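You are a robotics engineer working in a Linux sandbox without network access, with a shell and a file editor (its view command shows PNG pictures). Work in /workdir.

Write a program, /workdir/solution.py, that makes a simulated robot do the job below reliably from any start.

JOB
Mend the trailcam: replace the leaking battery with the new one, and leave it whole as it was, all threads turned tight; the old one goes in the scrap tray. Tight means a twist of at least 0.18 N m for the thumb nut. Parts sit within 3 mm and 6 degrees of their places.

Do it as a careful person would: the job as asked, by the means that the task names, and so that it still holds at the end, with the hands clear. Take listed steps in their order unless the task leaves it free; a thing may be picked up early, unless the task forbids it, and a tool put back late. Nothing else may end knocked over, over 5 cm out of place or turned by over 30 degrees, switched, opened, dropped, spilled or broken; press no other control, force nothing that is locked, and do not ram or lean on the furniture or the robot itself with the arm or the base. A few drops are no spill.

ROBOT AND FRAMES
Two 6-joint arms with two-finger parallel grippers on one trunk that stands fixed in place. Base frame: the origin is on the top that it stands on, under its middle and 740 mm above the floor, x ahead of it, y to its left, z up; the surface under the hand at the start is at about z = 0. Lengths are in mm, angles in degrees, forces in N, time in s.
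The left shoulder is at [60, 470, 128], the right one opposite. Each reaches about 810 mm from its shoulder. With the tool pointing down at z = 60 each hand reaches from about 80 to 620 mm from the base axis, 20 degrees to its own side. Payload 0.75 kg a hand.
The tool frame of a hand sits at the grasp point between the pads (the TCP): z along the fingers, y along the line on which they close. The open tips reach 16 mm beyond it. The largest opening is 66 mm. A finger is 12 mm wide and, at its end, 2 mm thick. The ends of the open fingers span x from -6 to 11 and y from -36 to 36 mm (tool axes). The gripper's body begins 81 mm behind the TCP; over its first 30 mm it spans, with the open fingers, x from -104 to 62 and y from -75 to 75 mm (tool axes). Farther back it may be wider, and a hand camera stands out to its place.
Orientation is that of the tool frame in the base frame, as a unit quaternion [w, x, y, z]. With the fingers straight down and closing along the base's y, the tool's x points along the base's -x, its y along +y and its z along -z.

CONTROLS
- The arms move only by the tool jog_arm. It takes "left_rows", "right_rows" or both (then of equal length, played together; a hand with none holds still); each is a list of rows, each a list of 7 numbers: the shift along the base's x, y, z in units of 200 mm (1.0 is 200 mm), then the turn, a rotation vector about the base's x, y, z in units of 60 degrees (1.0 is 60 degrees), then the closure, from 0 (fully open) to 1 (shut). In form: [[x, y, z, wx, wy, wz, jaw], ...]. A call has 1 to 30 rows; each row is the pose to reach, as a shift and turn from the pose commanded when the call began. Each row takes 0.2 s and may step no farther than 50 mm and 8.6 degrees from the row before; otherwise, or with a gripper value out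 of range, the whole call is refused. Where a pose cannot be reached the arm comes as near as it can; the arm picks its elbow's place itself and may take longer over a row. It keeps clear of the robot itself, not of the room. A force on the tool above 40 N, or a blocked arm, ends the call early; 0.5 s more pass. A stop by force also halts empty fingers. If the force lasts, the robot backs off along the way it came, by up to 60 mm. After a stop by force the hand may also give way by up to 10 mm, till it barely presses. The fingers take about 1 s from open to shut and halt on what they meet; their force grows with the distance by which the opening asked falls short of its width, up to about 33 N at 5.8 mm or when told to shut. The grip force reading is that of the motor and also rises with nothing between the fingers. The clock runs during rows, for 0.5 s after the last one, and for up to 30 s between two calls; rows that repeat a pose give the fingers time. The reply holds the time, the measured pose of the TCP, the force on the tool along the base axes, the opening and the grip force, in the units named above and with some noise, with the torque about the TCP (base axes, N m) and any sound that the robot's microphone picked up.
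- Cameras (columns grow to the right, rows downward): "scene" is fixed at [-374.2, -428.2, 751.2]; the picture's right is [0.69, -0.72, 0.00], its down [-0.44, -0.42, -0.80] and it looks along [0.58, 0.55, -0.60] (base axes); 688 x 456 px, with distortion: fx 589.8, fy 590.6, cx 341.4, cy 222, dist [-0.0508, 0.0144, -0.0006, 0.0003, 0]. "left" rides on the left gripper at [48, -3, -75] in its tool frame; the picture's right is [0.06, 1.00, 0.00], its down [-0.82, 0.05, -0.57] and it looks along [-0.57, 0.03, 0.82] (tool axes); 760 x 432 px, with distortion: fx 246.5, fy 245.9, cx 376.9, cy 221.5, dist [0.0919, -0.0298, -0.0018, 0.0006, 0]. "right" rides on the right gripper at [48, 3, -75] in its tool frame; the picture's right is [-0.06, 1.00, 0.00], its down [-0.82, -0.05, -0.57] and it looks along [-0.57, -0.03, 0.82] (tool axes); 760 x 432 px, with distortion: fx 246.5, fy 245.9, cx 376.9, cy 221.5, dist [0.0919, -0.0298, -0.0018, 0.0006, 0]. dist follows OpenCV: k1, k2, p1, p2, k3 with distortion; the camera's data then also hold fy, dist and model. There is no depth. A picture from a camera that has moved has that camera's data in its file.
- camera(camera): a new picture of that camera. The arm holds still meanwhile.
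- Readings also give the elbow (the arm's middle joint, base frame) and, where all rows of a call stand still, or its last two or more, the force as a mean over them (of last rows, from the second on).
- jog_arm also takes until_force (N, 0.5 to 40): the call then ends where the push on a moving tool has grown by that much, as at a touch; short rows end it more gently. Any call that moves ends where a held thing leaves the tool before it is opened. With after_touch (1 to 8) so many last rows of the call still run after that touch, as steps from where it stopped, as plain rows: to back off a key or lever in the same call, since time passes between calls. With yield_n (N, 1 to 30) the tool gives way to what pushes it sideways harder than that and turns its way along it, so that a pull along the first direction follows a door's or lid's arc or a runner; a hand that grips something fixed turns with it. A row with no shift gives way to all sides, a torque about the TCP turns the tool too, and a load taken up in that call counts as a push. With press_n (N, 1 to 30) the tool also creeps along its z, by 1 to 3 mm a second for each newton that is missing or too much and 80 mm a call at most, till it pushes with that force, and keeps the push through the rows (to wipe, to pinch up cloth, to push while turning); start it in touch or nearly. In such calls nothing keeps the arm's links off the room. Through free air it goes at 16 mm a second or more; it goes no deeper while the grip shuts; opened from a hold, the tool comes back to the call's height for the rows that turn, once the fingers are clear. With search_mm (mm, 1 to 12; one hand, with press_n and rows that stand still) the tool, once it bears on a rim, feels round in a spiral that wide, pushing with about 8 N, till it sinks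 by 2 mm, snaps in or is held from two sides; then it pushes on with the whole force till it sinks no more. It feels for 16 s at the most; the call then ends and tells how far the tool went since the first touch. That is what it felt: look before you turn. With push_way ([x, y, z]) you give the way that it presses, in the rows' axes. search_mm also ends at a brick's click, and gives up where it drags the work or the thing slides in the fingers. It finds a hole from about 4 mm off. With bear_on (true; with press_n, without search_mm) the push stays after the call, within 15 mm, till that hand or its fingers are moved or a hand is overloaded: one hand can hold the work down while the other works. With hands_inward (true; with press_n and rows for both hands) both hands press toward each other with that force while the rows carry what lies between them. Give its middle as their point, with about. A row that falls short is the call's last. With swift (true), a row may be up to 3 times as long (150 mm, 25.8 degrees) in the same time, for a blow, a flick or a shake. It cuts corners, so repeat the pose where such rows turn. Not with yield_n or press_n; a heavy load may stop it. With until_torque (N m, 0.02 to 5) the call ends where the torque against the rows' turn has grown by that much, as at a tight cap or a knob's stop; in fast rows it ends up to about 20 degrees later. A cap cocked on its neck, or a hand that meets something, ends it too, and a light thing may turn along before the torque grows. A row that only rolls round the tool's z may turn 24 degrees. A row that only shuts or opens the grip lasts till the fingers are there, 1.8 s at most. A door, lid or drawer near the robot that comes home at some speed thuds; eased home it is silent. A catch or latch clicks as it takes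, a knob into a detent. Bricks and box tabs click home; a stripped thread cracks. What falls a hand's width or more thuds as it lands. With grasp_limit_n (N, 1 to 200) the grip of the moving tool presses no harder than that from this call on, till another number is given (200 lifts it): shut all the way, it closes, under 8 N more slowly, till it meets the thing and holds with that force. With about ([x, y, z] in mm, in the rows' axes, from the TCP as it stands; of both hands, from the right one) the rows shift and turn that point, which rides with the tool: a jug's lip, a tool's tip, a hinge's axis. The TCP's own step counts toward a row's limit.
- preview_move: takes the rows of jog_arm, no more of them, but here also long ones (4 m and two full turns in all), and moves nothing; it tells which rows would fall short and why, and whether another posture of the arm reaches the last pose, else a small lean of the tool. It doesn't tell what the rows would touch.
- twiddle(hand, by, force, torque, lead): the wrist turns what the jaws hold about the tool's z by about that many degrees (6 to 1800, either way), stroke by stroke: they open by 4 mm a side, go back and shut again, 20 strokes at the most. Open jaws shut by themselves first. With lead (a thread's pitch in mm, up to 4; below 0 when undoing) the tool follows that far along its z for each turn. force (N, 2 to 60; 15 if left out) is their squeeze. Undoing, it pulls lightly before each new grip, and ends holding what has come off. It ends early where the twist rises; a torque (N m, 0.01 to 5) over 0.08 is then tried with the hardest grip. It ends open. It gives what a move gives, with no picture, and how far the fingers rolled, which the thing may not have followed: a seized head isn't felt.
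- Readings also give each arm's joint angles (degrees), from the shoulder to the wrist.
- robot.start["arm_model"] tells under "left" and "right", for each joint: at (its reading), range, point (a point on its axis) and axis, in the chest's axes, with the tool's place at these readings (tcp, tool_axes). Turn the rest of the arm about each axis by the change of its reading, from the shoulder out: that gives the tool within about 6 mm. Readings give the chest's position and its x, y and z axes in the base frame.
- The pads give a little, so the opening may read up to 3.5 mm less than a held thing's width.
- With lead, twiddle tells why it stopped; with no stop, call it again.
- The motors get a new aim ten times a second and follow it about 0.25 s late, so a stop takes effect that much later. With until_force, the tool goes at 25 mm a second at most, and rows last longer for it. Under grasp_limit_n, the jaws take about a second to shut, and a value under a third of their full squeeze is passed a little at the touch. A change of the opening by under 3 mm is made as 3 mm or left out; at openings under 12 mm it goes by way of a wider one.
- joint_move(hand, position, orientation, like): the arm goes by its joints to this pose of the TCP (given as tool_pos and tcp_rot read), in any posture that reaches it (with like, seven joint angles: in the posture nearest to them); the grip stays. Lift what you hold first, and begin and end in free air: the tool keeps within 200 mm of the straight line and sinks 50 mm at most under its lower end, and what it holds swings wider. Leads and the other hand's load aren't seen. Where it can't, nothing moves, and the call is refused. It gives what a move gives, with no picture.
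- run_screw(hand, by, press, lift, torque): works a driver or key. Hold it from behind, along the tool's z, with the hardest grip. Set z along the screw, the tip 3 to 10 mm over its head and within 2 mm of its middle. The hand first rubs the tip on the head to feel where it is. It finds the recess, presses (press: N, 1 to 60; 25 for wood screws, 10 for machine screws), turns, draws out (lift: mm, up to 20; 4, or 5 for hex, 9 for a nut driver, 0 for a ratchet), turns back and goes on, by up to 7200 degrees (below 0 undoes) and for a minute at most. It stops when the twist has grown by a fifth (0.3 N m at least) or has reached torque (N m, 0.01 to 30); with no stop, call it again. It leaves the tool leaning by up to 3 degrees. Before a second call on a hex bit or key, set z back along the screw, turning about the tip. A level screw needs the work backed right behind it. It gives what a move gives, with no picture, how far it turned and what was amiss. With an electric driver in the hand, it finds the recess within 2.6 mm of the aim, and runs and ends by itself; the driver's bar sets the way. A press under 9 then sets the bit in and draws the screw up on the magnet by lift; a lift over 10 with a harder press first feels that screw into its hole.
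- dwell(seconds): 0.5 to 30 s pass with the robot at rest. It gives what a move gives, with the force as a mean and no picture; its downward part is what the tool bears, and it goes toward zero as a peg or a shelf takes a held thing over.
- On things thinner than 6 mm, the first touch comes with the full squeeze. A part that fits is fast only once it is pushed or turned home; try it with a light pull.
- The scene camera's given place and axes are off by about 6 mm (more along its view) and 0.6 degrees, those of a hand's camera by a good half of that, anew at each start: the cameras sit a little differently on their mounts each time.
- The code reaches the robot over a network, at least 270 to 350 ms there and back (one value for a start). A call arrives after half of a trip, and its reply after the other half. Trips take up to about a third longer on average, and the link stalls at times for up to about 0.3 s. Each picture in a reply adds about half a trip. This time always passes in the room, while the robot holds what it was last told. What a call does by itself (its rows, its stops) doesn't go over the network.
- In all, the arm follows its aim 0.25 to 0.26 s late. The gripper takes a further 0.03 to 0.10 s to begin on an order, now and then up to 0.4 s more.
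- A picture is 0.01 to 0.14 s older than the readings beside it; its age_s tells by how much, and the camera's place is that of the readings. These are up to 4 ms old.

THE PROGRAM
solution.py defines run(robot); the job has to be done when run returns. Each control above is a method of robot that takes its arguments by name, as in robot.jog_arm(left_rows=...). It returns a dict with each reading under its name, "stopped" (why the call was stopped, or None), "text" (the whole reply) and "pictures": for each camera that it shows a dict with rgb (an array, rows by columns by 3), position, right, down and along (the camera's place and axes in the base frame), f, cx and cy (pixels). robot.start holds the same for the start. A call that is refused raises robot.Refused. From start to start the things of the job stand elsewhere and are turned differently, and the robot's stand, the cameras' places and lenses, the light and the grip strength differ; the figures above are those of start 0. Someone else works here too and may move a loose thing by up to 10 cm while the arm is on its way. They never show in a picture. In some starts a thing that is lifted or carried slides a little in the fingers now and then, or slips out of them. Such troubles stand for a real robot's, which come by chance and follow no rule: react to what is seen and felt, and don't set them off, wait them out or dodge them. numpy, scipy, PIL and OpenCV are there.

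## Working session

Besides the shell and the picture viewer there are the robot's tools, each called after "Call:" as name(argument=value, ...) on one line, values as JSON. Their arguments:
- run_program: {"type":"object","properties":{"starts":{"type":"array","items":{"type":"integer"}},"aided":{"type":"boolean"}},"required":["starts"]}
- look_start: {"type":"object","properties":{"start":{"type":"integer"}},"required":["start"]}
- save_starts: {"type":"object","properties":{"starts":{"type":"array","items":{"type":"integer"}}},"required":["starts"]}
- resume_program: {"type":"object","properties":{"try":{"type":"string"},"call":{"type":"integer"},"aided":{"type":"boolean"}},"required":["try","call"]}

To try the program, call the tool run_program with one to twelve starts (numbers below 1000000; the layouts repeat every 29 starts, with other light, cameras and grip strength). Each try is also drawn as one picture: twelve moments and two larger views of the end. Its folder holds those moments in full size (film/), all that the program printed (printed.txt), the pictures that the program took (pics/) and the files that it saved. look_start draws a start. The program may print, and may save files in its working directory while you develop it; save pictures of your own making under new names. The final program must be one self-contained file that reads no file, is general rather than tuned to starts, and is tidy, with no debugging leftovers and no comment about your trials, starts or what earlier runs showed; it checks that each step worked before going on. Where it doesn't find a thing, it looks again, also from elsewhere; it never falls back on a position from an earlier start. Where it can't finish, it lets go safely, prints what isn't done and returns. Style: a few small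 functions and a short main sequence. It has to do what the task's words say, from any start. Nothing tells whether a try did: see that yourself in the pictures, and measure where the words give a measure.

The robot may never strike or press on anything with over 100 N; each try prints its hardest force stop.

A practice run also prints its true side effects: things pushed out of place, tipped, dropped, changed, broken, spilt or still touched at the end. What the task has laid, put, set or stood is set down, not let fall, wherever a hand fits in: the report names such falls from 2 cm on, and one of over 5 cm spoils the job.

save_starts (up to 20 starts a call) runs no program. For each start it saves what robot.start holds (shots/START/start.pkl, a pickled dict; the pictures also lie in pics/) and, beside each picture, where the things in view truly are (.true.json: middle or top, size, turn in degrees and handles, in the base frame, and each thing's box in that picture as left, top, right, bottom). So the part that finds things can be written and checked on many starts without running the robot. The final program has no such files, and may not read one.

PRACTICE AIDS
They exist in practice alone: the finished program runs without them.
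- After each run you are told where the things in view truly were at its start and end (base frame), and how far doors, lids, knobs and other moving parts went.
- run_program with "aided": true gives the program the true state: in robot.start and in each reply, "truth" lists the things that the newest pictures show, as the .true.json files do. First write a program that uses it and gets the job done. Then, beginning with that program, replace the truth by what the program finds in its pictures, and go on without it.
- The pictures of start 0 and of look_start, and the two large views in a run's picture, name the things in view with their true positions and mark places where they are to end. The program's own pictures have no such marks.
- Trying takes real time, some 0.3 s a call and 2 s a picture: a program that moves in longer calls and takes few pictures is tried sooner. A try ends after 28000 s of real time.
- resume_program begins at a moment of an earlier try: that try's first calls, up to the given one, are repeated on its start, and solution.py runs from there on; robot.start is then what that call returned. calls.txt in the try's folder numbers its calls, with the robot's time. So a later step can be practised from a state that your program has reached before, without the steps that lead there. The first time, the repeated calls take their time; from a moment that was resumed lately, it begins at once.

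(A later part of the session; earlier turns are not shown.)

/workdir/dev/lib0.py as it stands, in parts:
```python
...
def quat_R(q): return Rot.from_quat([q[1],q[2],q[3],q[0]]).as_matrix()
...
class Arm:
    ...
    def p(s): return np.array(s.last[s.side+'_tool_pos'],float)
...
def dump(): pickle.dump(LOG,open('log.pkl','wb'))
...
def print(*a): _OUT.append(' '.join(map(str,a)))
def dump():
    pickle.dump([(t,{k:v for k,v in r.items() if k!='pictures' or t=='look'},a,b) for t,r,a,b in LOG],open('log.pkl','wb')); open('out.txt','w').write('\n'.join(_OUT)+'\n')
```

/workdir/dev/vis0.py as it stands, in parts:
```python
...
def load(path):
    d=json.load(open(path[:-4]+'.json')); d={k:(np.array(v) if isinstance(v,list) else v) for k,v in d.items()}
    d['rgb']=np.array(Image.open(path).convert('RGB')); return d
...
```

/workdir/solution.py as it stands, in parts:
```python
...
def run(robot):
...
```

View /workdir/pics/a.png

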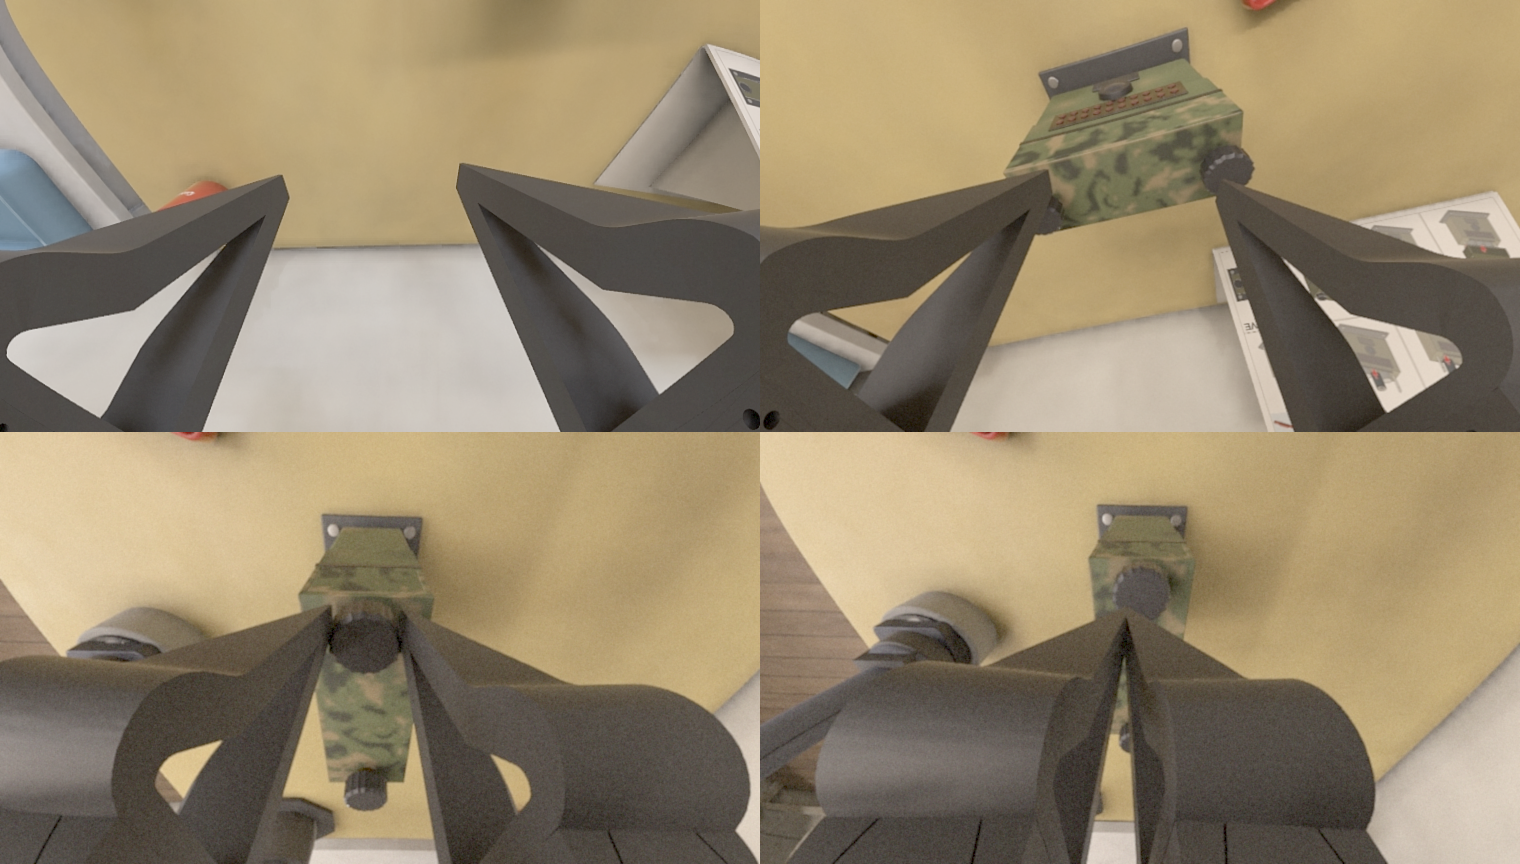

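```bash
mkdir -p /workdir/dev/src; cd /workdir/dev; cat > src/a_geom.py <<'EOF'
import cv2
import numpy as np
from scipy.spatial import ConvexHull
from scipy.spatial.transform import Rotation

X, Y, Z = np.eye(3)


class Failed(Exception):
    """A step that cannot be finished."""


# ---------------------------------------------------------------- frames

def frame(at=(0, 0, 0), turn=(0, 0, 0)):
    """4x4 pose from a place and a rotation vector in degrees."""
    pose = np.eye(4)
    pose[:3, :3] = cv2.Rodrigues(np.radians(np.array(turn, float)))[0]
    pose[:3, 3] = at
    return pose


def upright(x, y, z=0.0, yaw=0.0):
    return frame((x, y, z), Z * yaw)


def raised(pose, by):
    return frame(Z * by) @ pose


def inv(pose):
    return np.linalg.inv(pose)


def apply(pose, points):
    return np.asarray(points, float) @ pose[:3, :3].T + pose[:3, 3]


def turn_between(a, b):
    """Rotation vector (base axes, degrees) that takes pose a's axes to pose b's."""
    return Rotation.from_matrix(b[:3, :3] @ a[:3, :3].T).as_rotvec(degrees=True)


def heading(vector):
    return np.degrees(np.arctan2(vector[1], vector[0]))


def wrap(angle):
    return (angle + 180) % 360 - 180


def norm(vectors):
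    return np.linalg.norm(vectors, axis=-1)

EOF
cat > src/b_vision.py <<'EOF'

# ---------------------------------------------------------------- outlines in pictures

class Solid:
    """A convex piece of a thing, with sample points along its edges."""

    def __init__(self, corners, spacing=2.0):
        self.corners = np.array(corners, float)
        hull = ConvexHull(self.corners)
        self.planes = np.unique(hull.equations.round(6), axis=0)
        samples = []
        for i, others in enumerate(hull.neighbors):
            for j in others[others > i]:
                one, two = hull.equations[[i, j], :3]
                if one @ two < 0.9999:
                    a, b = self.corners[np.intersect1d(hull.simplices[i], hull.simplices[j])]
                    count = int(np.ceil(norm(b - a) / spacing))
                    samples += [(a + (b - a) * (k + 0.5) / count, (b - a) / norm(b - a), one, two)
                                for k in range(count)]
        self.samples = np.array(samples)

    def rim(self, eye):
        """Points and tangents of the edges that bound the solid as seen from eye."""
        facing = np.einsum('nij,nj->ni', self.samples[:, 2:], eye - self.samples[:, 0]) > 0
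        return self.samples[facing[:, 0] != facing[:, 1], :2]

    def hides(self, points, eye, margin=-0.2):
        """Whether the solid, grown by margin, lies between each point and eye."""
        height = points @ self.planes[:, :3].T + self.planes[:, 3] - margin
        slope = (eye - points) @ self.planes[:, :3].T + 1e-9
        cross = -height / slope
        enter = np.where(slope < 0, cross, 0).max(1, initial=0)
        return enter < np.where(slope > 0, cross, 1).min(1, initial=1)


def block(length, width, low, high):
    return Solid([(x * length / 2, y * width / 2, z) for x in (-1, 1) for y in (-1, 1) for z in (low, high)])


def drum(radius, low, high, x=0.0):
    around = np.radians(np.arange(0, 360, 10))
    return Solid([(x + radius * np.cos(a), radius * np.sin(a), z) for a in around for z in (low, high)], 1.2)


class View:
    """A picture with its lens. pose is the camera in the base frame; clear masks out the fingers."""

    CHANNELS = np.array([[0.4, 1.2, 0.3], [0.45, -1.2, 0.3], [0.15, 0.0, -0.6]], np.float32)

    def __init__(self, picture):
        self.rgb = cv2.GaussianBlur(np.asarray(picture['rgb'], np.float32), (0, 0), 0.7)
        self.focal = np.array([picture['f'], picture.get('fy', picture['f'])])
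        self.centre = np.array([picture['cx'], picture['cy']])
        self.dist = np.array(picture.get('dist', np.zeros(5)), float)
        self.pose = np.eye(4)
        self.pose[:3] = np.transpose([picture[key] for key in ('right', 'down', 'along', 'position')])
        self.clear = np.zeros(self.rgb.shape[:2], np.uint8)
        self.clear[3:-3, 3:-3] = 1

    def pixels(self, points):
        """Pixels of points given in the camera's frame."""
        k1, k2, p1, p2, k3 = self.dist
        x, y = points[:, :2].T / np.maximum(points[:, 2], 1.0)
        r2 = np.minimum(x * x + y * y, 3.2)
        gain = 1 + r2 * (k1 + r2 * (k2 + r2 * k3))
        bent = np.c_[x * gain + 2 * p1 * x * y + p2 * (r2 + 2 * x * x),
                     y * gain + 2 * p2 * x * y + p1 * (r2 + 2 * y * y)]
        return np.clip(bent * self.focal + self.centre, -2e4, 2e4)

    def outline(self, solids, to_camera):
        """Edge samples (point, tangent) of a thing that this picture should show."""
        eye = inv(to_camera)[:3, 3]
        edges = np.concatenate([solid.rim(eye) for solid in solids])
        edges = edges[sample(self.clear, self.pixels(apply(to_camera, edges[:, 0]))) > 0]
        for solid in solids:
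            edges = edges[~solid.hides(edges[:, 0], eye)]
        return edges

    def match(self, edges, to_camera, span):
        """For each edge sample: the best edge pixel within span across it, its normal and its strength."""
        at = self.pixels(apply(to_camera, edges[:, 0]))
        along = self.pixels(apply(to_camera, edges[:, 0] + edges[:, 1])) - at
        length = norm(along) + 1e-9
        along /= length[:, None]
        across = along[:, ::-1] * (1, -1)
        steps = np.arange(-span - 1.5, span + 1.6, 0.5)
        line = at[:, None] + steps[:, None] * across[:, None]
        tone = sum(sample(self.rgb, line + k * along[:, None]) for k in (-1.5, 0, 1.5)) @ self.CHANNELS / 3
        slope = norm(tone[:, 4:] - tone[:, :-4])
        free = sample(self.clear, line)
        before, here, after = slope[:, :-2], slope[:, 1:-1], slope[:, 2:]
        peak = (here >= before) & (here > after) & (free[:, :-6] > 0) & (free[:, 6:] > 0)
        contrast = peak * here / (tone[..., 0].mean(1, keepdims=True) + 20)
        best = np.arange(len(at)), (contrast * np.exp(-(steps[3:-3] / span) ** 2)).argmax(1)
        refine = (after - before)[best] / np.maximum(2 * here - before - after, 1e-3)[best] / 4
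        offset = steps[3:-3][best[1]] + np.clip(refine, -0.25, 0.25)
        strength = np.clip((contrast[best] - 0.04) / 0.12, 0, 1)
        return at + offset[:, None] * across, across, strength, np.minimum(length, 1.5)


def sample(image, pixels):
    """Image values at pixels (any leading shape); zero outside."""
    flat = np.asarray(pixels, np.float32).reshape(-1, 2)
    padded = np.resize(flat, (len(flat) // 1000 + 1, 1000, 2))
    values = cv2.remap(image, padded, None, cv2.INTER_LINEAR).reshape(-1, *image.shape[2:])
    return values[:len(flat)].reshape(pixels.shape[:-1] + image.shape[2:])


def fit(views, outline, to_camera, spread, spans=(12, 8, 5, 3, 2, 2), start=None):
    """Finds the parameters x that lay an outline on the pictures' edges.

    to_camera(x, view) is the thing's pose in a camera, outline(view, pose) its edge samples and spread the
    expected size of each parameter. Returns x and the share of the outline that lies on an edge.
    """
    spread = np.array(spread, float)
    x = np.zeros(len(spread)) if start is None else np.array(start, float)
    for span in spans:
        rows = []
        for view in views:
            pose = to_camera(x, view)
            edges = outline(view, pose)
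            if len(edges):
                found, across, strength, size = view.match(edges, pose, span)
                misses = [((view.pixels(apply(to_camera(x + nudge, view), edges[:, 0])) - found) * across).sum(1)
                          for nudge in np.vstack([0 * x, np.eye(len(x)) * 0.01])]
                rows.append(np.c_[misses[0], strength, size, (np.transpose(misses[1:]) - misses[0][:, None]) / 0.01])
        if sum(map(len, rows)) < 15:
            return x, 0.0
        rows = np.vstack(rows)
        (miss, strength, size), slopes = rows[:, :3].T, rows[:, 3:]
        step = 0 * x
        for cut in np.linspace(1.5, 0.6, 6) * span:
            weight = 0.3 * strength * size * np.clip(1 - ((miss + slopes @ step) / cut) ** 2, 0, 1) ** 2
            step = -np.linalg.solve(slopes.T * weight @ slopes + np.diag(spread ** -2),
                                    slopes.T @ (weight * miss) + x / spread ** 2)
        x = x + step
    return x, np.average((abs(miss + slopes @ step) < 1.0) & (strength > 0.2), weights=size)

EOF
cat > t6.py <<'EOF'
exec(open('src/a_geom.py').read()+open('src/b_vision.py').read())
import pickle
from lib0 import quat_R
np.set_printoptions(precision=4,suppress=True,linewidth=200)
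for side in('left','right'):
    M=[]
    for s in range(29):
        d=pickle.load(open(f'../shots/{s}/start.pkl','rb')); T=np.eye(4); T[:3,:3]=quat_R(d[side+'_tcp_rot']); T[:3,3]=d[side+'_tool_pos']
        v=View(d['pictures'][side]); m=inv(T)@v.pose; M.append(np.r_[m[:3,3],turn_between(np.eye(4),m),v.focal,v.centre,v.dist])
    print(np.mean(M,0),'\n',np.std(M,0))
EOF
python3 t6.py
```

```text
[ 47.8409  -2.9436 -73.5539 -28.044  -26.4208  83.6298 246.5    245.9    376.9    221.5      0.0919  -0.0298  -0.0018   0.0006   0.    ] 
 [0.3536 0.2315 0.4883 0.0834 0.0758 0.0651 0.     0.     0.     0.     0.     0.     0.     0.     0.    ]
[ 48.1558   2.8569 -74.8032 -26.8376 -28.5194  90.2112 246.5    245.9    376.9    221.5      0.0919  -0.0298  -0.0018   0.0006   0.    ] 
 [0.37   0.4341 0.1701 0.0559 0.0654 0.0616 0.     0.     0.     0.     0.     0.     0.     0.     0.    ]
```

```bash
cd /workdir/dev; cat > dat.py <<'EOF'
import pickle
from lib0 import quat_R
np.set_printoptions(precision=2,suppress=True,linewidth=200)
def tool(d,side):
    T=np.eye(4); T[:3,:3]=quat_R(d[side+'_tcp_rot']); T[:3,3]=d[side+'_tool_pos']; return T
def looks(run,side):
    out=[]; last=None; hist=[]
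    for tag,r,cp,cR in pickle.load(open(f'/workdir/runs/{run}/log.pkl','rb')):
        if tag!='look': last=r; hist.append(tool(r,side))
        elif side in r['pictures']:
            v=View(r['pictures'][side]); v.raw=r['pictures'][side]['rgb']; v.read=tool(last,side); v.gap=last[side+'_finger_gap']; v.truth=r.get('truth'); v.side=side; v.hist=list(hist); v.reply=last; out.append(v)
    return out
EOF
cat > t6.py <<'EOF'
exec(open('src/a_geom.py').read()+open('src/b_vision.py').read()+open('dat.py').read())
for run,side in(('007_start0','right'),('007_start2','left'),('007_start5','left'),('007_start13','left'),('008_start4','left')):
    M=[]
    for v in looks(run,side):
        m=inv(v.read)@v.pose; M.append(np.r_[m[:3,3],turn_between(np.eye(4),m)])
    print(np.mean(M,0),np.std(M,0))
    if run=='007_start2': print(np.array(M[:12]))
for s in (0,2,5,13,4):
    d=pickle.load(open(f'../shots/{s}/start.pkl','rb'))
    print(s,[(inv(tool(d,k))@View(d['pictures'][k]).pose)[:3,3] for k in('left','right')])
EOF
python3 t6.py
```

```text
[ 48.1    2.93 -74.8  -26.89 -28.57  90.22] [0.32 0.33 0.19 0.1  0.08 0.06]
[ 47.9   -2.95 -73.65 -28.1  -26.42  83.65] [0.29 0.3  0.23 0.08 0.07 0.06]
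[[ 47.9   -2.87 -73.67 -28.1  -26.43  83.63]
 [ 47.66  -3.24 -73.48 -28.19 -26.3   83.63]
 [ 47.85  -3.12 -73.71 -28.11 -26.37  83.7 ]
 [ 48.05  -3.17 -73.75 -28.17 -26.48  83.73]
 [ 48.03  -2.98 -73.9  -28.05 -26.45  83.68]
 [ 48.53  -2.96 -73.74 -28.01 -26.54  83.64]
 [ 48.53  -2.94 -73.54 -28.15 -26.5   83.68]
 [ 48.24  -2.59 -73.8  -27.98 -26.49  83.74]
 [ 48.21  -3.12 -73.39 -28.2  -26.43  83.61]
 [ 47.86  -2.84 -73.68 -28.04 -26.35  83.81]
 [ 47.81  -3.06 -73.47 -28.09 -26.39  83.71]
 [ 47.58  -2.68 -73.42 -28.01 -26.39  83.65]]
[ 47.98  -2.96 -73.82 -28.11 -26.46  83.62] [0.26 0.27 0.23 0.07 0.07 0.04]
[ 47.83  -2.84 -73.36 -28.03 -26.41  83.67] [0.34 0.35 0.24 0.09 0.12 0.07]
[ 47.84  -2.61 -73.68 -28.09 -26.54  83.69] [0.33 0.23 0.36 0.07 0.08 0.06]
0 [array([ 47.65,  -2.86, -73.73]), array([ 48.23,   2.49, -74.74])]
2 [array([ 47.93,  -3.51, -73.35]), array([ 48.71,   2.85, -74.92])]
5 [array([ 48.34,  -3.16, -73.74]), array([ 48.6 ,   3.  , -74.92])]
13 [array([ 47.54,  -3.31, -73.44]), array([ 48.05,   2.4 , -74.92])]
4 [array([ 47.69,  -2.71, -73.44]), array([ 48.04,   2.44, -74.82])]
```

```bash
cd /workdir/dev; cat > t7.py <<'EOF'
exec(open('src/a_geom.py').read()+open('src/b_vision.py').read()+open('dat.py').read())
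from scipy.optimize import least_squares
from PIL import Image
MOUNT={'left':frame((47.9,-2.9,-73.6),(-28.07,-26.43,83.65)),'right':frame((48.1,2.9,-74.8),(-26.86,-28.54,90.21))}
def unproj(v,uv):
    K=np.array([[v.focal[0],0,v.centre[0]],[0,v.focal[1],v.centre[1]],[0,0,1]])
    return np.r_[cv2.undistortPoints(np.array([[uv]],float),K,v.dist)[0,0],1]
v=View(pickle.load(open('../shots/0/start.pkl','rb'))['pictures']['right'])
F=[]
for uv,y in(((560,183),37),((461,163),34),((456,187),33),((510,310),34.5)):
    d=MOUNT['right'][:3,:3]@unproj(v,uv); p=MOUNT['right'][:3,3]; F.append(p+d*(y-p[1])/d[1]-[0,33,0])
F=np.array(F); F=F[[0,1,1,2,2,3]]; print(F)
def fedges(F,gap):
    out=[]
    for s in(-1,1):
        P=(F+[0,gap/2,0])*[1,s,1]
        for a,b,n in((P[0],P[1],24),(P[2],P[3],10),(P[4],P[5],30)):
            out+=[(a+(b-a)*t,(b-a)/norm(b-a)) for t in np.linspace(.15 if n==10 else .05,.85 if n==10 else .95,n)]
    return np.array(out)
V=[]
for s in range(29):
    d=pickle.load(open(f'../shots/{s}/start.pkl','rb'))
    for side in MOUNT:
        v=View(d['pictures'][side]); v.side=side; v.gap=66; v.key=(s,side); V.append(v)
for run in('005_start4','008_start4'):
    for i,v in enumerate(looks(run,'left')):
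        if run[2]=='8' and i in(1,4,5,7,10,11): v.key=(4,'left'); V.append(v)
keys=sorted(set(v.key for v in V)); X0={k:np.zeros(6) for k in keys}
tc=lambda x,v: inv(MOUNT[v.side]@frame(x[:3],x[3:]))
sp=np.array([2,2,3,.25,.25,.25])
for it in range(4):
    sc={}
    for k in keys:
        vs=[v for v in V if v.key==k]
        best=None
        for st in ([X0[k]] if it else [np.r_[a,b,0,0,0,0] for a in(-3,0,3) for b in(-3,0,3)]):
            r=fit(vs if it else vs[:1],lambda v,p:fedges(F,v.gap),tc,sp,start=st,spans=(12,8,5,3,2,2) if it<2 else (3,2))
            if best is None or r[1]>best[1]: best=r
        X0[k],sc[k]=best
    good=[k for k in keys if sc[k]>(.4 if it==0 else .7)]
    obs=[(v,good.index(v.key),v.match(fedges(F,v.gap),tc(X0[v.key],v),3)) for v in V if v.key in good]
    F0=F.copy()
    def res(p):
        f=p[:18].reshape(6,3); xs=p[18:].reshape(-1,6); E={g:fedges(f,g) for g in set(v.gap for v in V)}
        return np.concatenate([((v.pixels(apply(tc(xs[i],v),E[v.gap][:,0]))-m[0])*m[1]).sum(1)*m[2] for v,i,m in obs]+[(xs/sp).ravel()*.3,(f-F0).ravel()*.3,xs.mean(0)/sp*5])
    r=least_squares(res,np.r_[F.ravel(),np.ravel([X0[k] for k in good])],loss='soft_l1',f_scale=.3,max_nfev=5)
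    F=r.x[:18].reshape(6,3); xs=r.x[18:].reshape(-1,6)
    for k,x in zip(good,xs): X0[k]=x
    print(it,len(good),np.median(abs(r.fun)),xs.mean(0),xs.std(0))
print(F); print(sorted(np.round(list(sc.values()),2))[:10])
for side in MOUNT: print(side,np.mean([X0[k] for k in good if k[1]==side],0))
for k in((0,'right'),(2,'left'),(5,'left'),(13,'left'),(4,'left')): print(k,X0[k],sc[k])
pickle.dump((F,X0),open('fing.pkl','wb'))
EOF
time python3 t7.py
```

```text
[[ 23.44   4.   -29.73]
 [  7.92   1.    20.17]
 [  7.92   1.    20.17]
 [ -1.92   0.    18.79]
 [ -1.92   0.    18.79]
 [-11.7    1.5  -33.37]]
0 58 0.3064517124499428 [ 0.54 -1.03  1.32 -0.08  0.    0.06] [1.81 1.81 3.38 0.24 0.06 0.25]
1 57 0.22042650224427993 [ 0.45 -0.79  1.53  0.1   0.02  0.09] [1.7  1.76 3.31 0.3  0.09 0.35]
2 57 0.16095133301334444 [ 0.29 -0.85  1.85  0.09  0.1   0.06] [1.53 1.64 3.3  0.54 0.24 0.25]
3 57 0.08427638234871054 [ 0.35 -0.95  1.58 -0.02  0.07  0.06] [1.6  2.02 3.28 0.26 0.2  0.23]
[[ 19.31  16.08 -28.09]
 [  8.05   0.49  20.23]
 [  8.57  -0.33  17.14]
 [ -1.28  -0.83  15.94]
 [ -0.3   -0.64  17.91]
 [-14.93   2.51 -32.47]]
[np.float64(0.59), np.float64(0.91), np.float64(0.92), np.float64(0.94), np.float64(0.94), np.float64(0.95), np.float64(0.95), np.float64(0.95), np.float64(0.96), np.float64(0.96)]
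left [ 0.63 -0.51  1.21 -0.1   0.1  -0.04]
right [ 0.09 -1.37  1.94  0.05  0.04  0.15]
(0, 'right') [ 2.16 -1.29  5.69 -0.08 -0.03  0.41] 1.0
(2, 'left') [-0.3   1.96  2.49 -0.37  0.1  -0.18] 0.9921846858019864
(5, 'left') [ 0.94 -2.61  2.34 -0.24  0.04 -0.02] 0.9687459991713177
(13, 'left') [ 1.05  1.67  5.64 -0.14  0.35 -0.23] 0.9375
(4, 'left') [ 4.15 -2.12  5.21  0.28  0.19 -0.14] 0.5927002477978348
real	0m41.933s
user	0m44.829s
sys	0m0.588s
```

```bash
cd /workdir/dev; cat >> dat.py <<'EOF'
from PIL import Image
def overlay(v,edges,T,s=2,crop=None,im=None,col=(0,255,255)):
    if im is None: im=cv2.resize(((np.clip(v.rgb,0,255)/255)**.7*255).astype(np.uint8),None,fx=s,fy=s,interpolation=cv2.INTER_CUBIC)
    for u in (v.pixels(apply(T,edges[:,0]))+.5)*s-.5:
        u=np.round(u).astype(int)
        if 0<=u[0]<im.shape[1] and 0<=u[1]<im.shape[0]: im[u[1]:u[1]+2,u[0]:u[0]+2]=col
    return im if crop is None else im[int(crop[1]*s):int(crop[3]*s),int(crop[0]*s):int(crop[2]*s)]
def sheet(ims,cols,name='a'):
    ims=list(ims)
    while len(ims)%cols: ims.append(ims[0]*0)
    Image.fromarray(np.vstack([np.hstack(ims[i:i+cols]) for i in range(0,len(ims),cols)])).save(f'/workdir/pics/{name}.png')
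EOF
cat > t8.py <<'EOF'
exec(open('src/a_geom.py').read()+open('src/b_vision.py').read()+open('dat.py').read())
import itertools
MOUNT={'left':frame((47.9,-2.9,-73.6),(-28.07,-26.43,83.65)),'right':frame((48.1,2.9,-74.8),(-26.86,-28.54,90.21))}
F,X0=pickle.load(open('fing.pkl','rb'))
def mask(v,M):
    for s in(-1,1):
        a,b,_,c,_,d=v.pixels(apply(inv(M),(F+[0,v.gap/2,0])*[1,s,1]))
        poly=np.array([b+(a-b)*6,b,c,c+(d-c)*4]).round().astype(np.int32)
        cv2.fillPoly(v.clear,[poly],0); cv2.polylines(v.clear,[poly],True,0,7)
def model(d): return [block(d[0],d[1],0,d[2]),block(d[3],d[4],d[2],d[5]),block(136,52,d[5],165),drum(d[6],d[7],d[8],56),drum(d[6],d[7],d[8],-56)]
if __name__=='__main__':
  D=np.array([156,86,5,132,52,95,13,170,182.5]); S=model(D); ALL=[]
  for s,side,C in((0,'right',(140,-30)),(2,'left',(240,70)),(5,'left',(290,120)),(13,'left',(140,70))):
    x=X0[(s,side)]; M=MOUNT[side]@frame(x[:3],x[3:]); W=upright(*C,0,90); V=looks(f'007_start{s}',side)
    for v in V: mask(v,M); v.M=M; v.W=W; v.s=s
    tc=lambda x,v: inv(frame(x[:3])@v.read@frame(turn=x[3:])@M)@W
    ol=lambda v,p:v.outline(S,p)
    x0,sc=max((fit(V[17:23],ol,tc,[5]*3+[3]*3,start=[0,0,0,a,b,c],spans=(16,12,8,5,3)) for a,b,c in itertools.product((-2,2),repeat=3)),key=lambda r:r[1])
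    print(s,x0,sc)
    for v in V:
        v.x,v.sc=fit([v],ol,tc,[5]*3+[3]*3,start=x0,spans=(16,12,8,5,3,2,2)); v.T=tc(v.x,v)
    print(np.array([v.sc for v in V])); ALL+=V
  sheet([overlay(v,v.outline(S,v.T),v.T,1.5,(180,0,600,330)) for v in ALL[2::15]],3)
  pickle.dump([(v.s,v.T,v.sc) for v in ALL],open('poses.pkl','wb'))
EOF
time python3 t8.py
```

```text
0 [8.9  2.87 3.11 2.29 1.91 0.19] 0.44465262917937176
[0.7  0.7  0.63 0.69 0.7  0.54 0.68 0.67 0.67 0.88 0.62 0.49 0.61 0.56 0.52 0.68 0.63 0.56 0.54 0.62 0.69 0.78 0.67 0.7  0.64 0.64 0.74 0.69 0.64 0.78 0.75 0.68]
2 [ 7.42 13.66  0.19  0.11 -0.45 -2.36] 0.38831083517992787
[0.66 0.62 0.62 0.61 0.46 0.86 0.7  0.72 0.67 0.71 0.74 0.6  0.65 0.66 0.7  0.65 0.73 0.61 0.6  0.6  0.69 0.64 0.66 0.68 0.75 0.74 0.68 0.59 0.75 0.71 0.68 0.66]
5 [ 1.05  3.67  0.57 -2.27 -0.06 -0.42] 0.4051714467643731
[0.73 0.77 0.53 0.67 0.56 0.72 0.63 0.59 0.6  0.63 0.77 0.59 0.61 0.64 0.6  0.62 0.67 0.5  0.65 0.64 0.61 0.61 0.66 0.63 0.74 0.74 0.6  0.64 0.72 0.59 0.58 0.62]
13 [0.63 1.04 1.67 0.01 0.2  0.05] 0.6207872199775148
[0.63 0.64 0.59 0.62 0.66 0.65 0.65 0.64 0.64 0.78 0.75 0.59 0.66 0.7  0.42 0.63 0.7  0.65 0.82 0.7  0.69 0.61 0.72 0.63 0.76 0.75 0.7  0.69 0.71 0.79 0.73 0.69]
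real	0m10.336s
user	0m9.746s
sys	0m0.724s
```

View /workdir/pics/a.png

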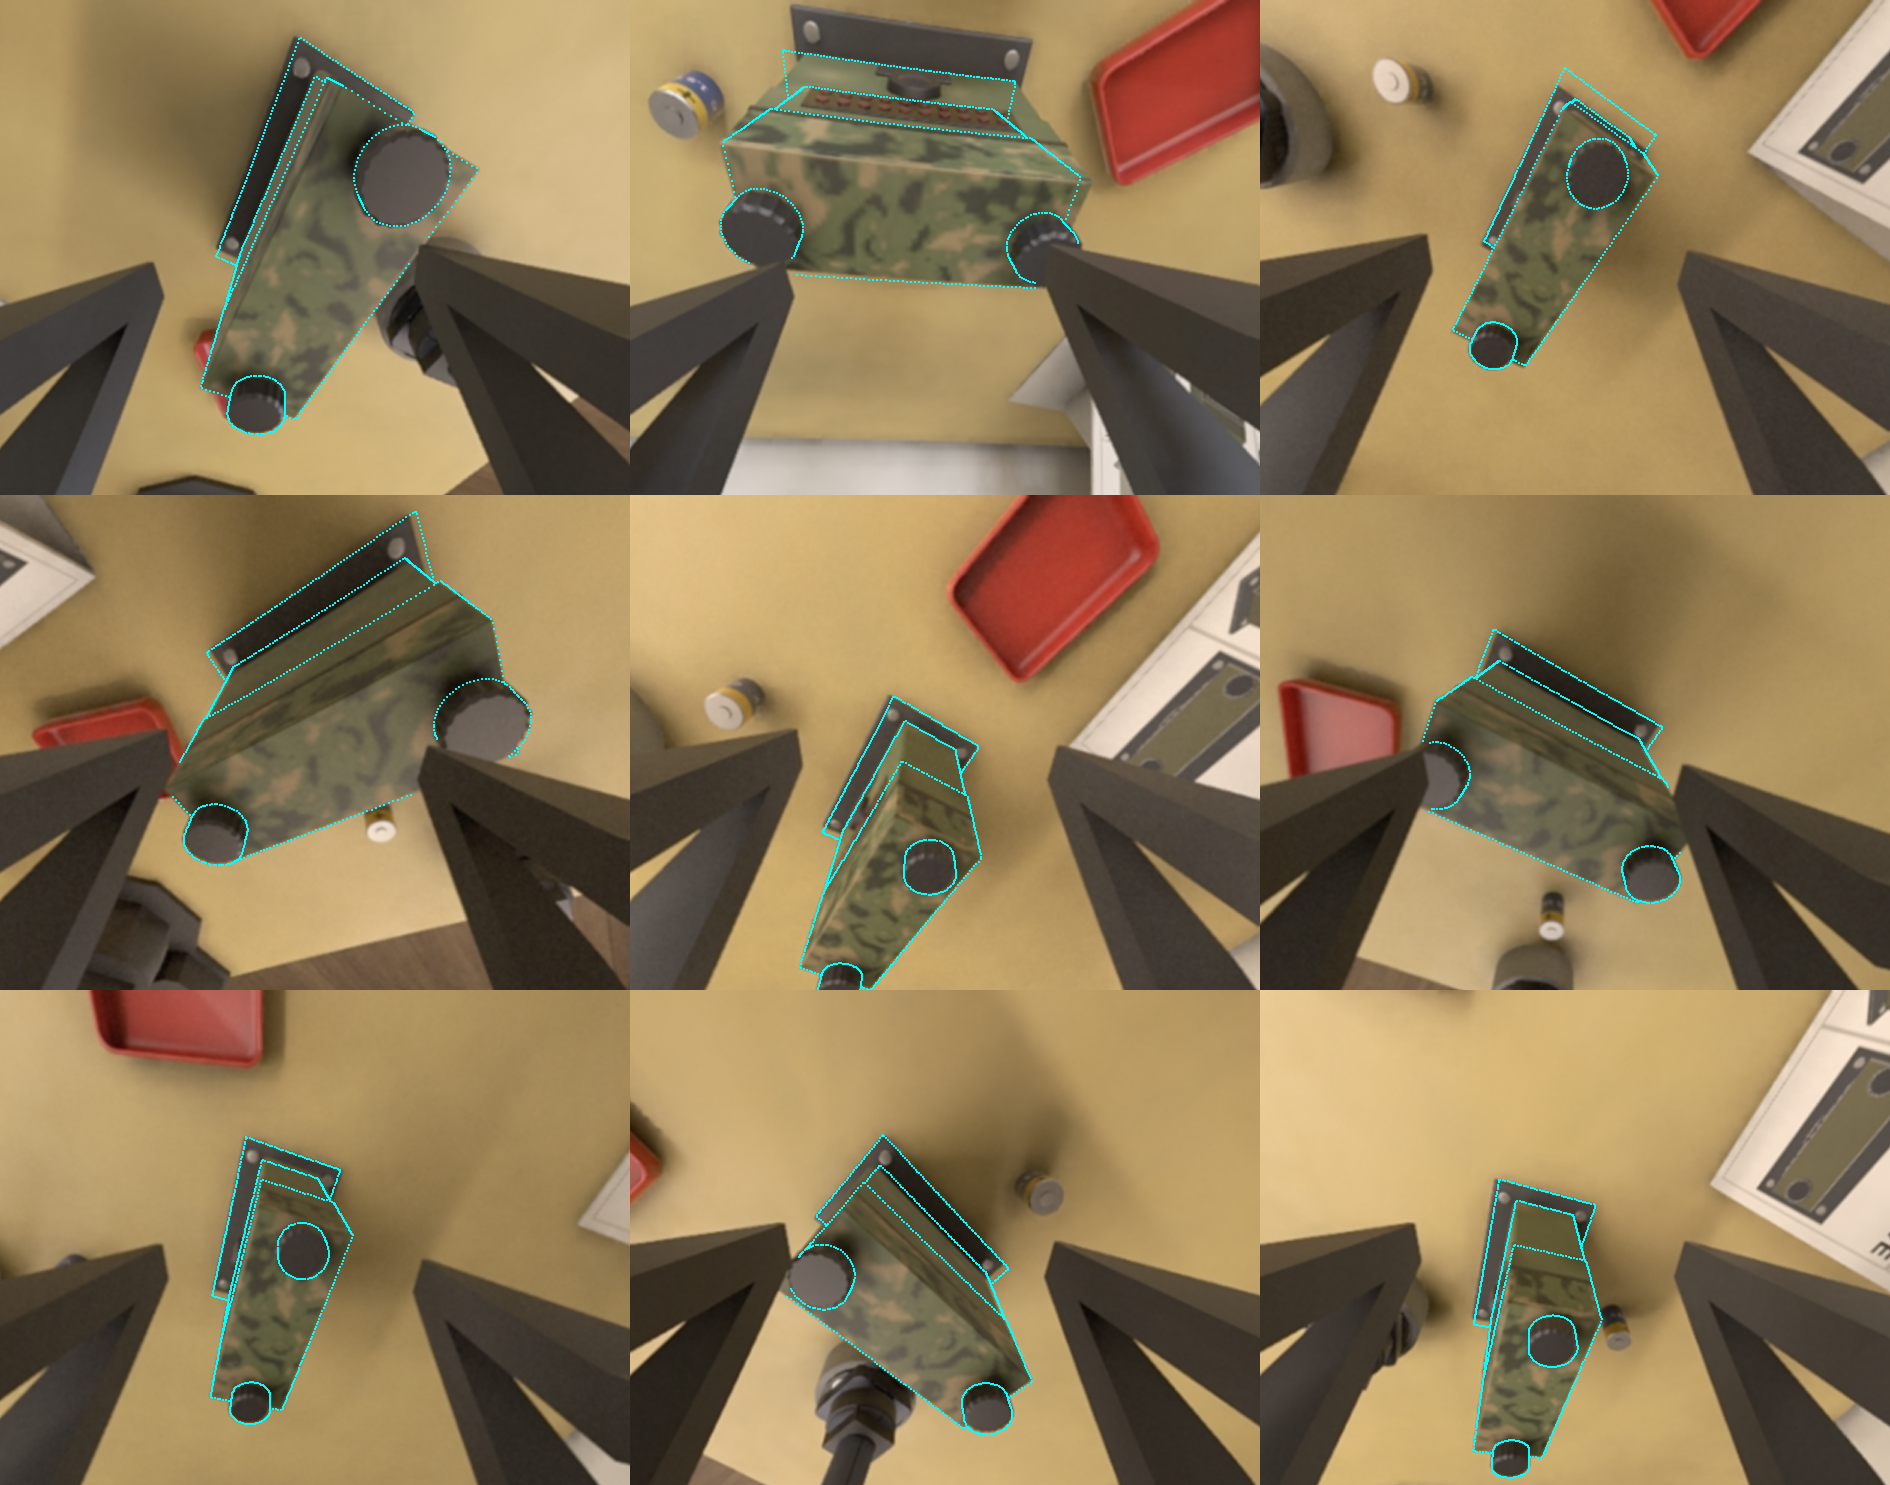

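```bash
cd /workdir/dev; python3 - <<'EOF'
s=open('src/b_vision.py').read()
a=s.index("    def rim(self"); b=s.index("def block(")
s=s[:a]+'''    def rim(self, eye):
        """Point, tangent and outward direction of the edges that bound the solid as seen from eye."""
        facing = np.einsum('nij,nj->ni', self.samples[:, 2:], eye - self.samples[:, 0]) > 0
        point, tangent, one, two = self.samples[facing[:, 0] != facing[:, 1]].transpose(1, 0, 2)
        outward = np.cross(tangent, eye - point)
        outward *= (np.sign((outward * (one + two)).sum(1)) / (norm(outward) + 1e-9))[:, None]
        return np.stack([point, tangent, outward], 1)

    def meets(self, points, eye):
        """Whether the line of sight through each point meets the solid."""
        height = self.planes[:, :3] @ eye + self.planes[:, 3]
        slope = (points - eye) @ self.planes[:, :3].T + 1e-9
        cross = -height / slope
        return np.where(slope < 0, cross, 0).max(1) < np.where(slope > 0, cross, np.inf).min(1)


'''+s[b:]
a=s.index("    def outline(self"); b=s.index("def sample(")
s=s[:a]+'''    def outline(self, solids, to_camera):
        """Samples of a thing's silhouette, where this picture should show it."""
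        eye = inv(to_camera)[:3, 3]
        edges = np.concatenate([solid.rim(eye) for solid in solids])
        edges = edges[sample(self.clear, self.pixels(apply(to_camera, edges[:, 0]))) > 0]
        for solid in solids:
            edges = edges[~solid.meets(edges[:, 0] + 0.5 * edges[:, 2], eye)]
        return edges

    def trace(self, edges, to_camera):
        """Edge samples in the picture: pixel, unit tangent, outward unit normal, and pixels per mm of edge."""
        at = self.pixels(apply(to_camera, edges[:, 0]))
        along, outward = (self.pixels(apply(to_camera, edges[:, 0] + edges[:, k])) - at for k in (1, 2))
        size = norm(along) + 1e-9
        along /= size[:, None]
        across = along[:, ::-1] * (1, -1)
        return at, along, across * np.sign((across * outward).sum(1, keepdims=True)), size

    def match(self, edges, to_camera, span):
        """For each edge sample: the best edge pixel within span across it, its normal, strength and size."""
        at, along, across, size = self.trace(edges, to_camera)
        steps = np.arange(-span - 1.5, span + 1.6, 0.5)
        line = at[:, None] + steps[:, None] * across[:, None]
        tone = sum(sample(self.rgb, line + k * along[:, None]) for k in (-1.5, 0, 1.5)) @ self.CHANNELS / 3
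        change = tone[:, 4:] - tone[:, :-4]
        slope, free = norm(change), sample(self.clear, line) > 0
        before, here, after = slope[:, :-2], slope[:, 1:-1], slope[:, 2:]
        peak = (here >= before) & (here > after) & free[:, :-6] & free[:, 6:]
        onto_table = np.where(change[:, 1:-1, 2] > 0, 1, 0.25)
        contrast = peak * here * onto_table / (tone[..., 0].mean(1, keepdims=True) + 20)
        best = np.arange(len(at)), (contrast * np.exp(-(steps[3:-3] / span) ** 2)).argmax(1)
        refine = (after - before)[best] / np.maximum(2 * here - before - after, 1e-3)[best] / 4
        offset = steps[3:-3][best[1]] + np.clip(refine, -0.25, 0.25)
        strength = np.clip((contrast[best] - 0.04) / 0.12, 0, 1)
        return at + offset[:, None] * across, across, strength, np.minimum(size, 1.5)


'''+s[b:]
s=s.replace("CHANNELS = np.array([[0.4, 1.2, 0.3], [0.45, -1.2, 0.3], [0.15, 0.0, -0.6]], np.float32)","CHANNELS = np.array([[0.4, 1.0, 0.0], [0.45, -1.0, 1.0], [0.15, 0.0, -1.0]], np.float32)  # light, red, yellow")
open('src/b_vision.py','w').write(s)
EOF
cat > t9.py <<'EOF'
exec(open('t8.py').read())
from scipy.optimize import least_squares
# refine dimensions: Schur-complement Gauss-Newton with sample points mapped by per-solid scaling
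def remap(edges,S0,S1):
    out=edges[:,0].copy()
    d=np.array([ (edges[:,0]@s.planes[:,:3].T+s.planes[:,3]).max(1) for s in S0]); own=np.array([np.min(norm(edges[:,None,0]-s.samples[None,:,0]),1) for s in S0]).argmin(0)
    for i,(a,b) in enumerate(zip(S0,S1)):
        m=own==i; l0,h0,l1,h1=a.corners.min(0),a.corners.max(0),b.corners.min(0),b.corners.max(0)
        out[m]=l1+(out[m]-l0)*(h1-l1)/(h0-l0)
    return out
def refine(ALL,model,D,prior,n=5,show=True):
  for it in range(n):
    S=model(D); Sd=[model(D+e*.05) for e in np.eye(len(D))]; H=np.diag(np.array(prior,float)**-2); g=np.zeros(len(D)); R=[]
    for v in ALL:
        T0=v.T; x,v.sc=fit([v],lambda v,p:v.outline(S,p),lambda x,v:frame(x[:3],x[3:])@T0,[20]*6,spans=(4,3,2)); v.T=frame(x[:3],x[3:])@T0
        if v.sc<.4: continue
        e=v.outline(S,v.T); f,ac,st,sz=v.match(e,v.T,4 if it<2 else 2)
        r=lambda P,T:((v.pixels(apply(T,P))-f)*ac).sum(1)
        r0=r(e[:,0],v.T); w=st*sz*np.clip(1-(r0/(4 if it<2 else 1.5))**2,0,1)**2; R+=list(r0[st>.5])
        A=np.array([(r(e[:,0],frame(k[:3],k[3:])@v.T)-r0)/.01 for k in np.eye(6)*.01]).T
        B=np.array([(r(remap(e,S,s1),v.T)-r0)/.05 for s1 in Sd]).T
        P=np.linalg.solve(A.T*w@A+1e-3*np.eye(6),A.T*w@np.c_[B,r0]); Br=np.c_[B,r0]-A@P
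        H+=Br[:,:-1].T*w@Br[:,:-1]; g+=Br[:,:-1].T*w@Br[:,-1]
    D=D-np.linalg.solve(H,g)
    if show or it==n-1: print(D,np.median(np.abs(R)),np.median([v.sc for v in ALL]))
  return D
D=refine(ALL,model,D,[1]*9,6)
pickle.dump([(v.s,v.T,v.sc) for v in ALL],open('poses.pkl','wb'))
S=model(D); sheet([overlay(v,v.outline(S,v.T),v.T,2.2,(220,0,560,300)) for v in ALL[2::22]],3)
for s in(0,2,5,13): refine([v for v in ALL if v.s==s],model,D,[1]*9,2,False)
EOF
time python3 t9.py
```

```text
0 [ 4.95  2.02  0.32  5.14 -1.57 -0.06] 0.45046745276204486
[0.88 0.94 0.73 0.79 0.47 0.24 0.49 0.73 0.8  0.85 0.84 0.81 0.53 0.61 0.5  0.6  0.57 0.81 0.8  0.83 0.82 0.91 0.77 0.66 0.8  0.75 0.87 0.8  0.82 0.87 0.84 0.82]
2 [ 7.89 13.29  6.42  0.48  2.52 -2.53] 0.47709188093555494
[0.93 0.93 0.61 0.88 0.74 0.88 0.9  0.91 0.9  0.93 0.77 0.87 0.86 0.89 0.78 0.79 0.89 0.85 0.93 0.94 0.78 0.79 0.81 0.86 0.91 0.94 0.77 0.87 0.9  0.83 0.78 0.77]
5 [ 1.08  4.37 -0.52 -2.27 -0.75 -0.27] 0.5238005369898164
[0.93 0.95 0.82 0.75 0.76 0.92 0.61 0.66 0.78 0.86 0.85 0.84 0.89 0.91 0.77 0.83 0.84 0.87 0.92 0.92 0.73 0.83 0.87 0.86 0.91 0.91 0.78 0.89 0.89 0.8  0.76 0.78]
13 [0.53 1.17 1.47 0.03 0.08 0.02] 0.6935148352563668
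[0.94 0.94 0.7  0.83 0.82 0.9  0.86 0.82 0.87 0.9  0.87 0.81 0.86 0.85 0.84 0.76 0.73 0.82 0.9  0.86 0.73 0.79 0.83 0.87 0.88 0.9  0.8  0.87 0.89 0.86 0.83 0.79]
[151.53  88.68   5.23 131.79  52.21  94.64  13.17 170.93 181.72] 0.27390240818302175 0.8418059233381137
[150.11  89.66   3.45 132.41  51.87  94.26  13.17 170.98 181.68] 0.1765251006544224 0.9425421428614171
[150.37  89.88   2.76 132.89  51.48  94.14  13.17 171.05 181.66] 0.13169902528862076 0.9716090922458817
[150.44  89.94   2.6  133.16  51.29  94.07  13.17 171.06 181.66] 0.1267951723351017 0.9713340306721854
[150.47  89.95   2.55 133.31  51.2   94.01  13.16 171.07 181.65] 0.12605746061674922 0.9721895907872105
[150.48  89.95   2.54 133.38  51.15  93.99  13.16 171.05 181.66] 0.1265737857403375 0.9719459977436848
[149.91  89.61   3.5  133.13  51.15  94.27  13.16 171.08 181.59] 0.14173385440455208 0.9524003629411151
[150.65  90.13   2.29 133.95  50.92  93.97  13.14 170.9  181.74] 0.13071938583375387 0.9792726633641895
[150.21  89.65   3.06 133.61  51.18  93.9   13.14 171.05 181.73] 0.12808191731304225 0.985725316971229
[149.99  89.75   3.41 132.11  52.07  94.13  13.19 171.1  181.6 ] 0.12619218911664054 0.967071951233829
real	3m49.683s
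user	3m48.351s
sys	0m0.791s
```

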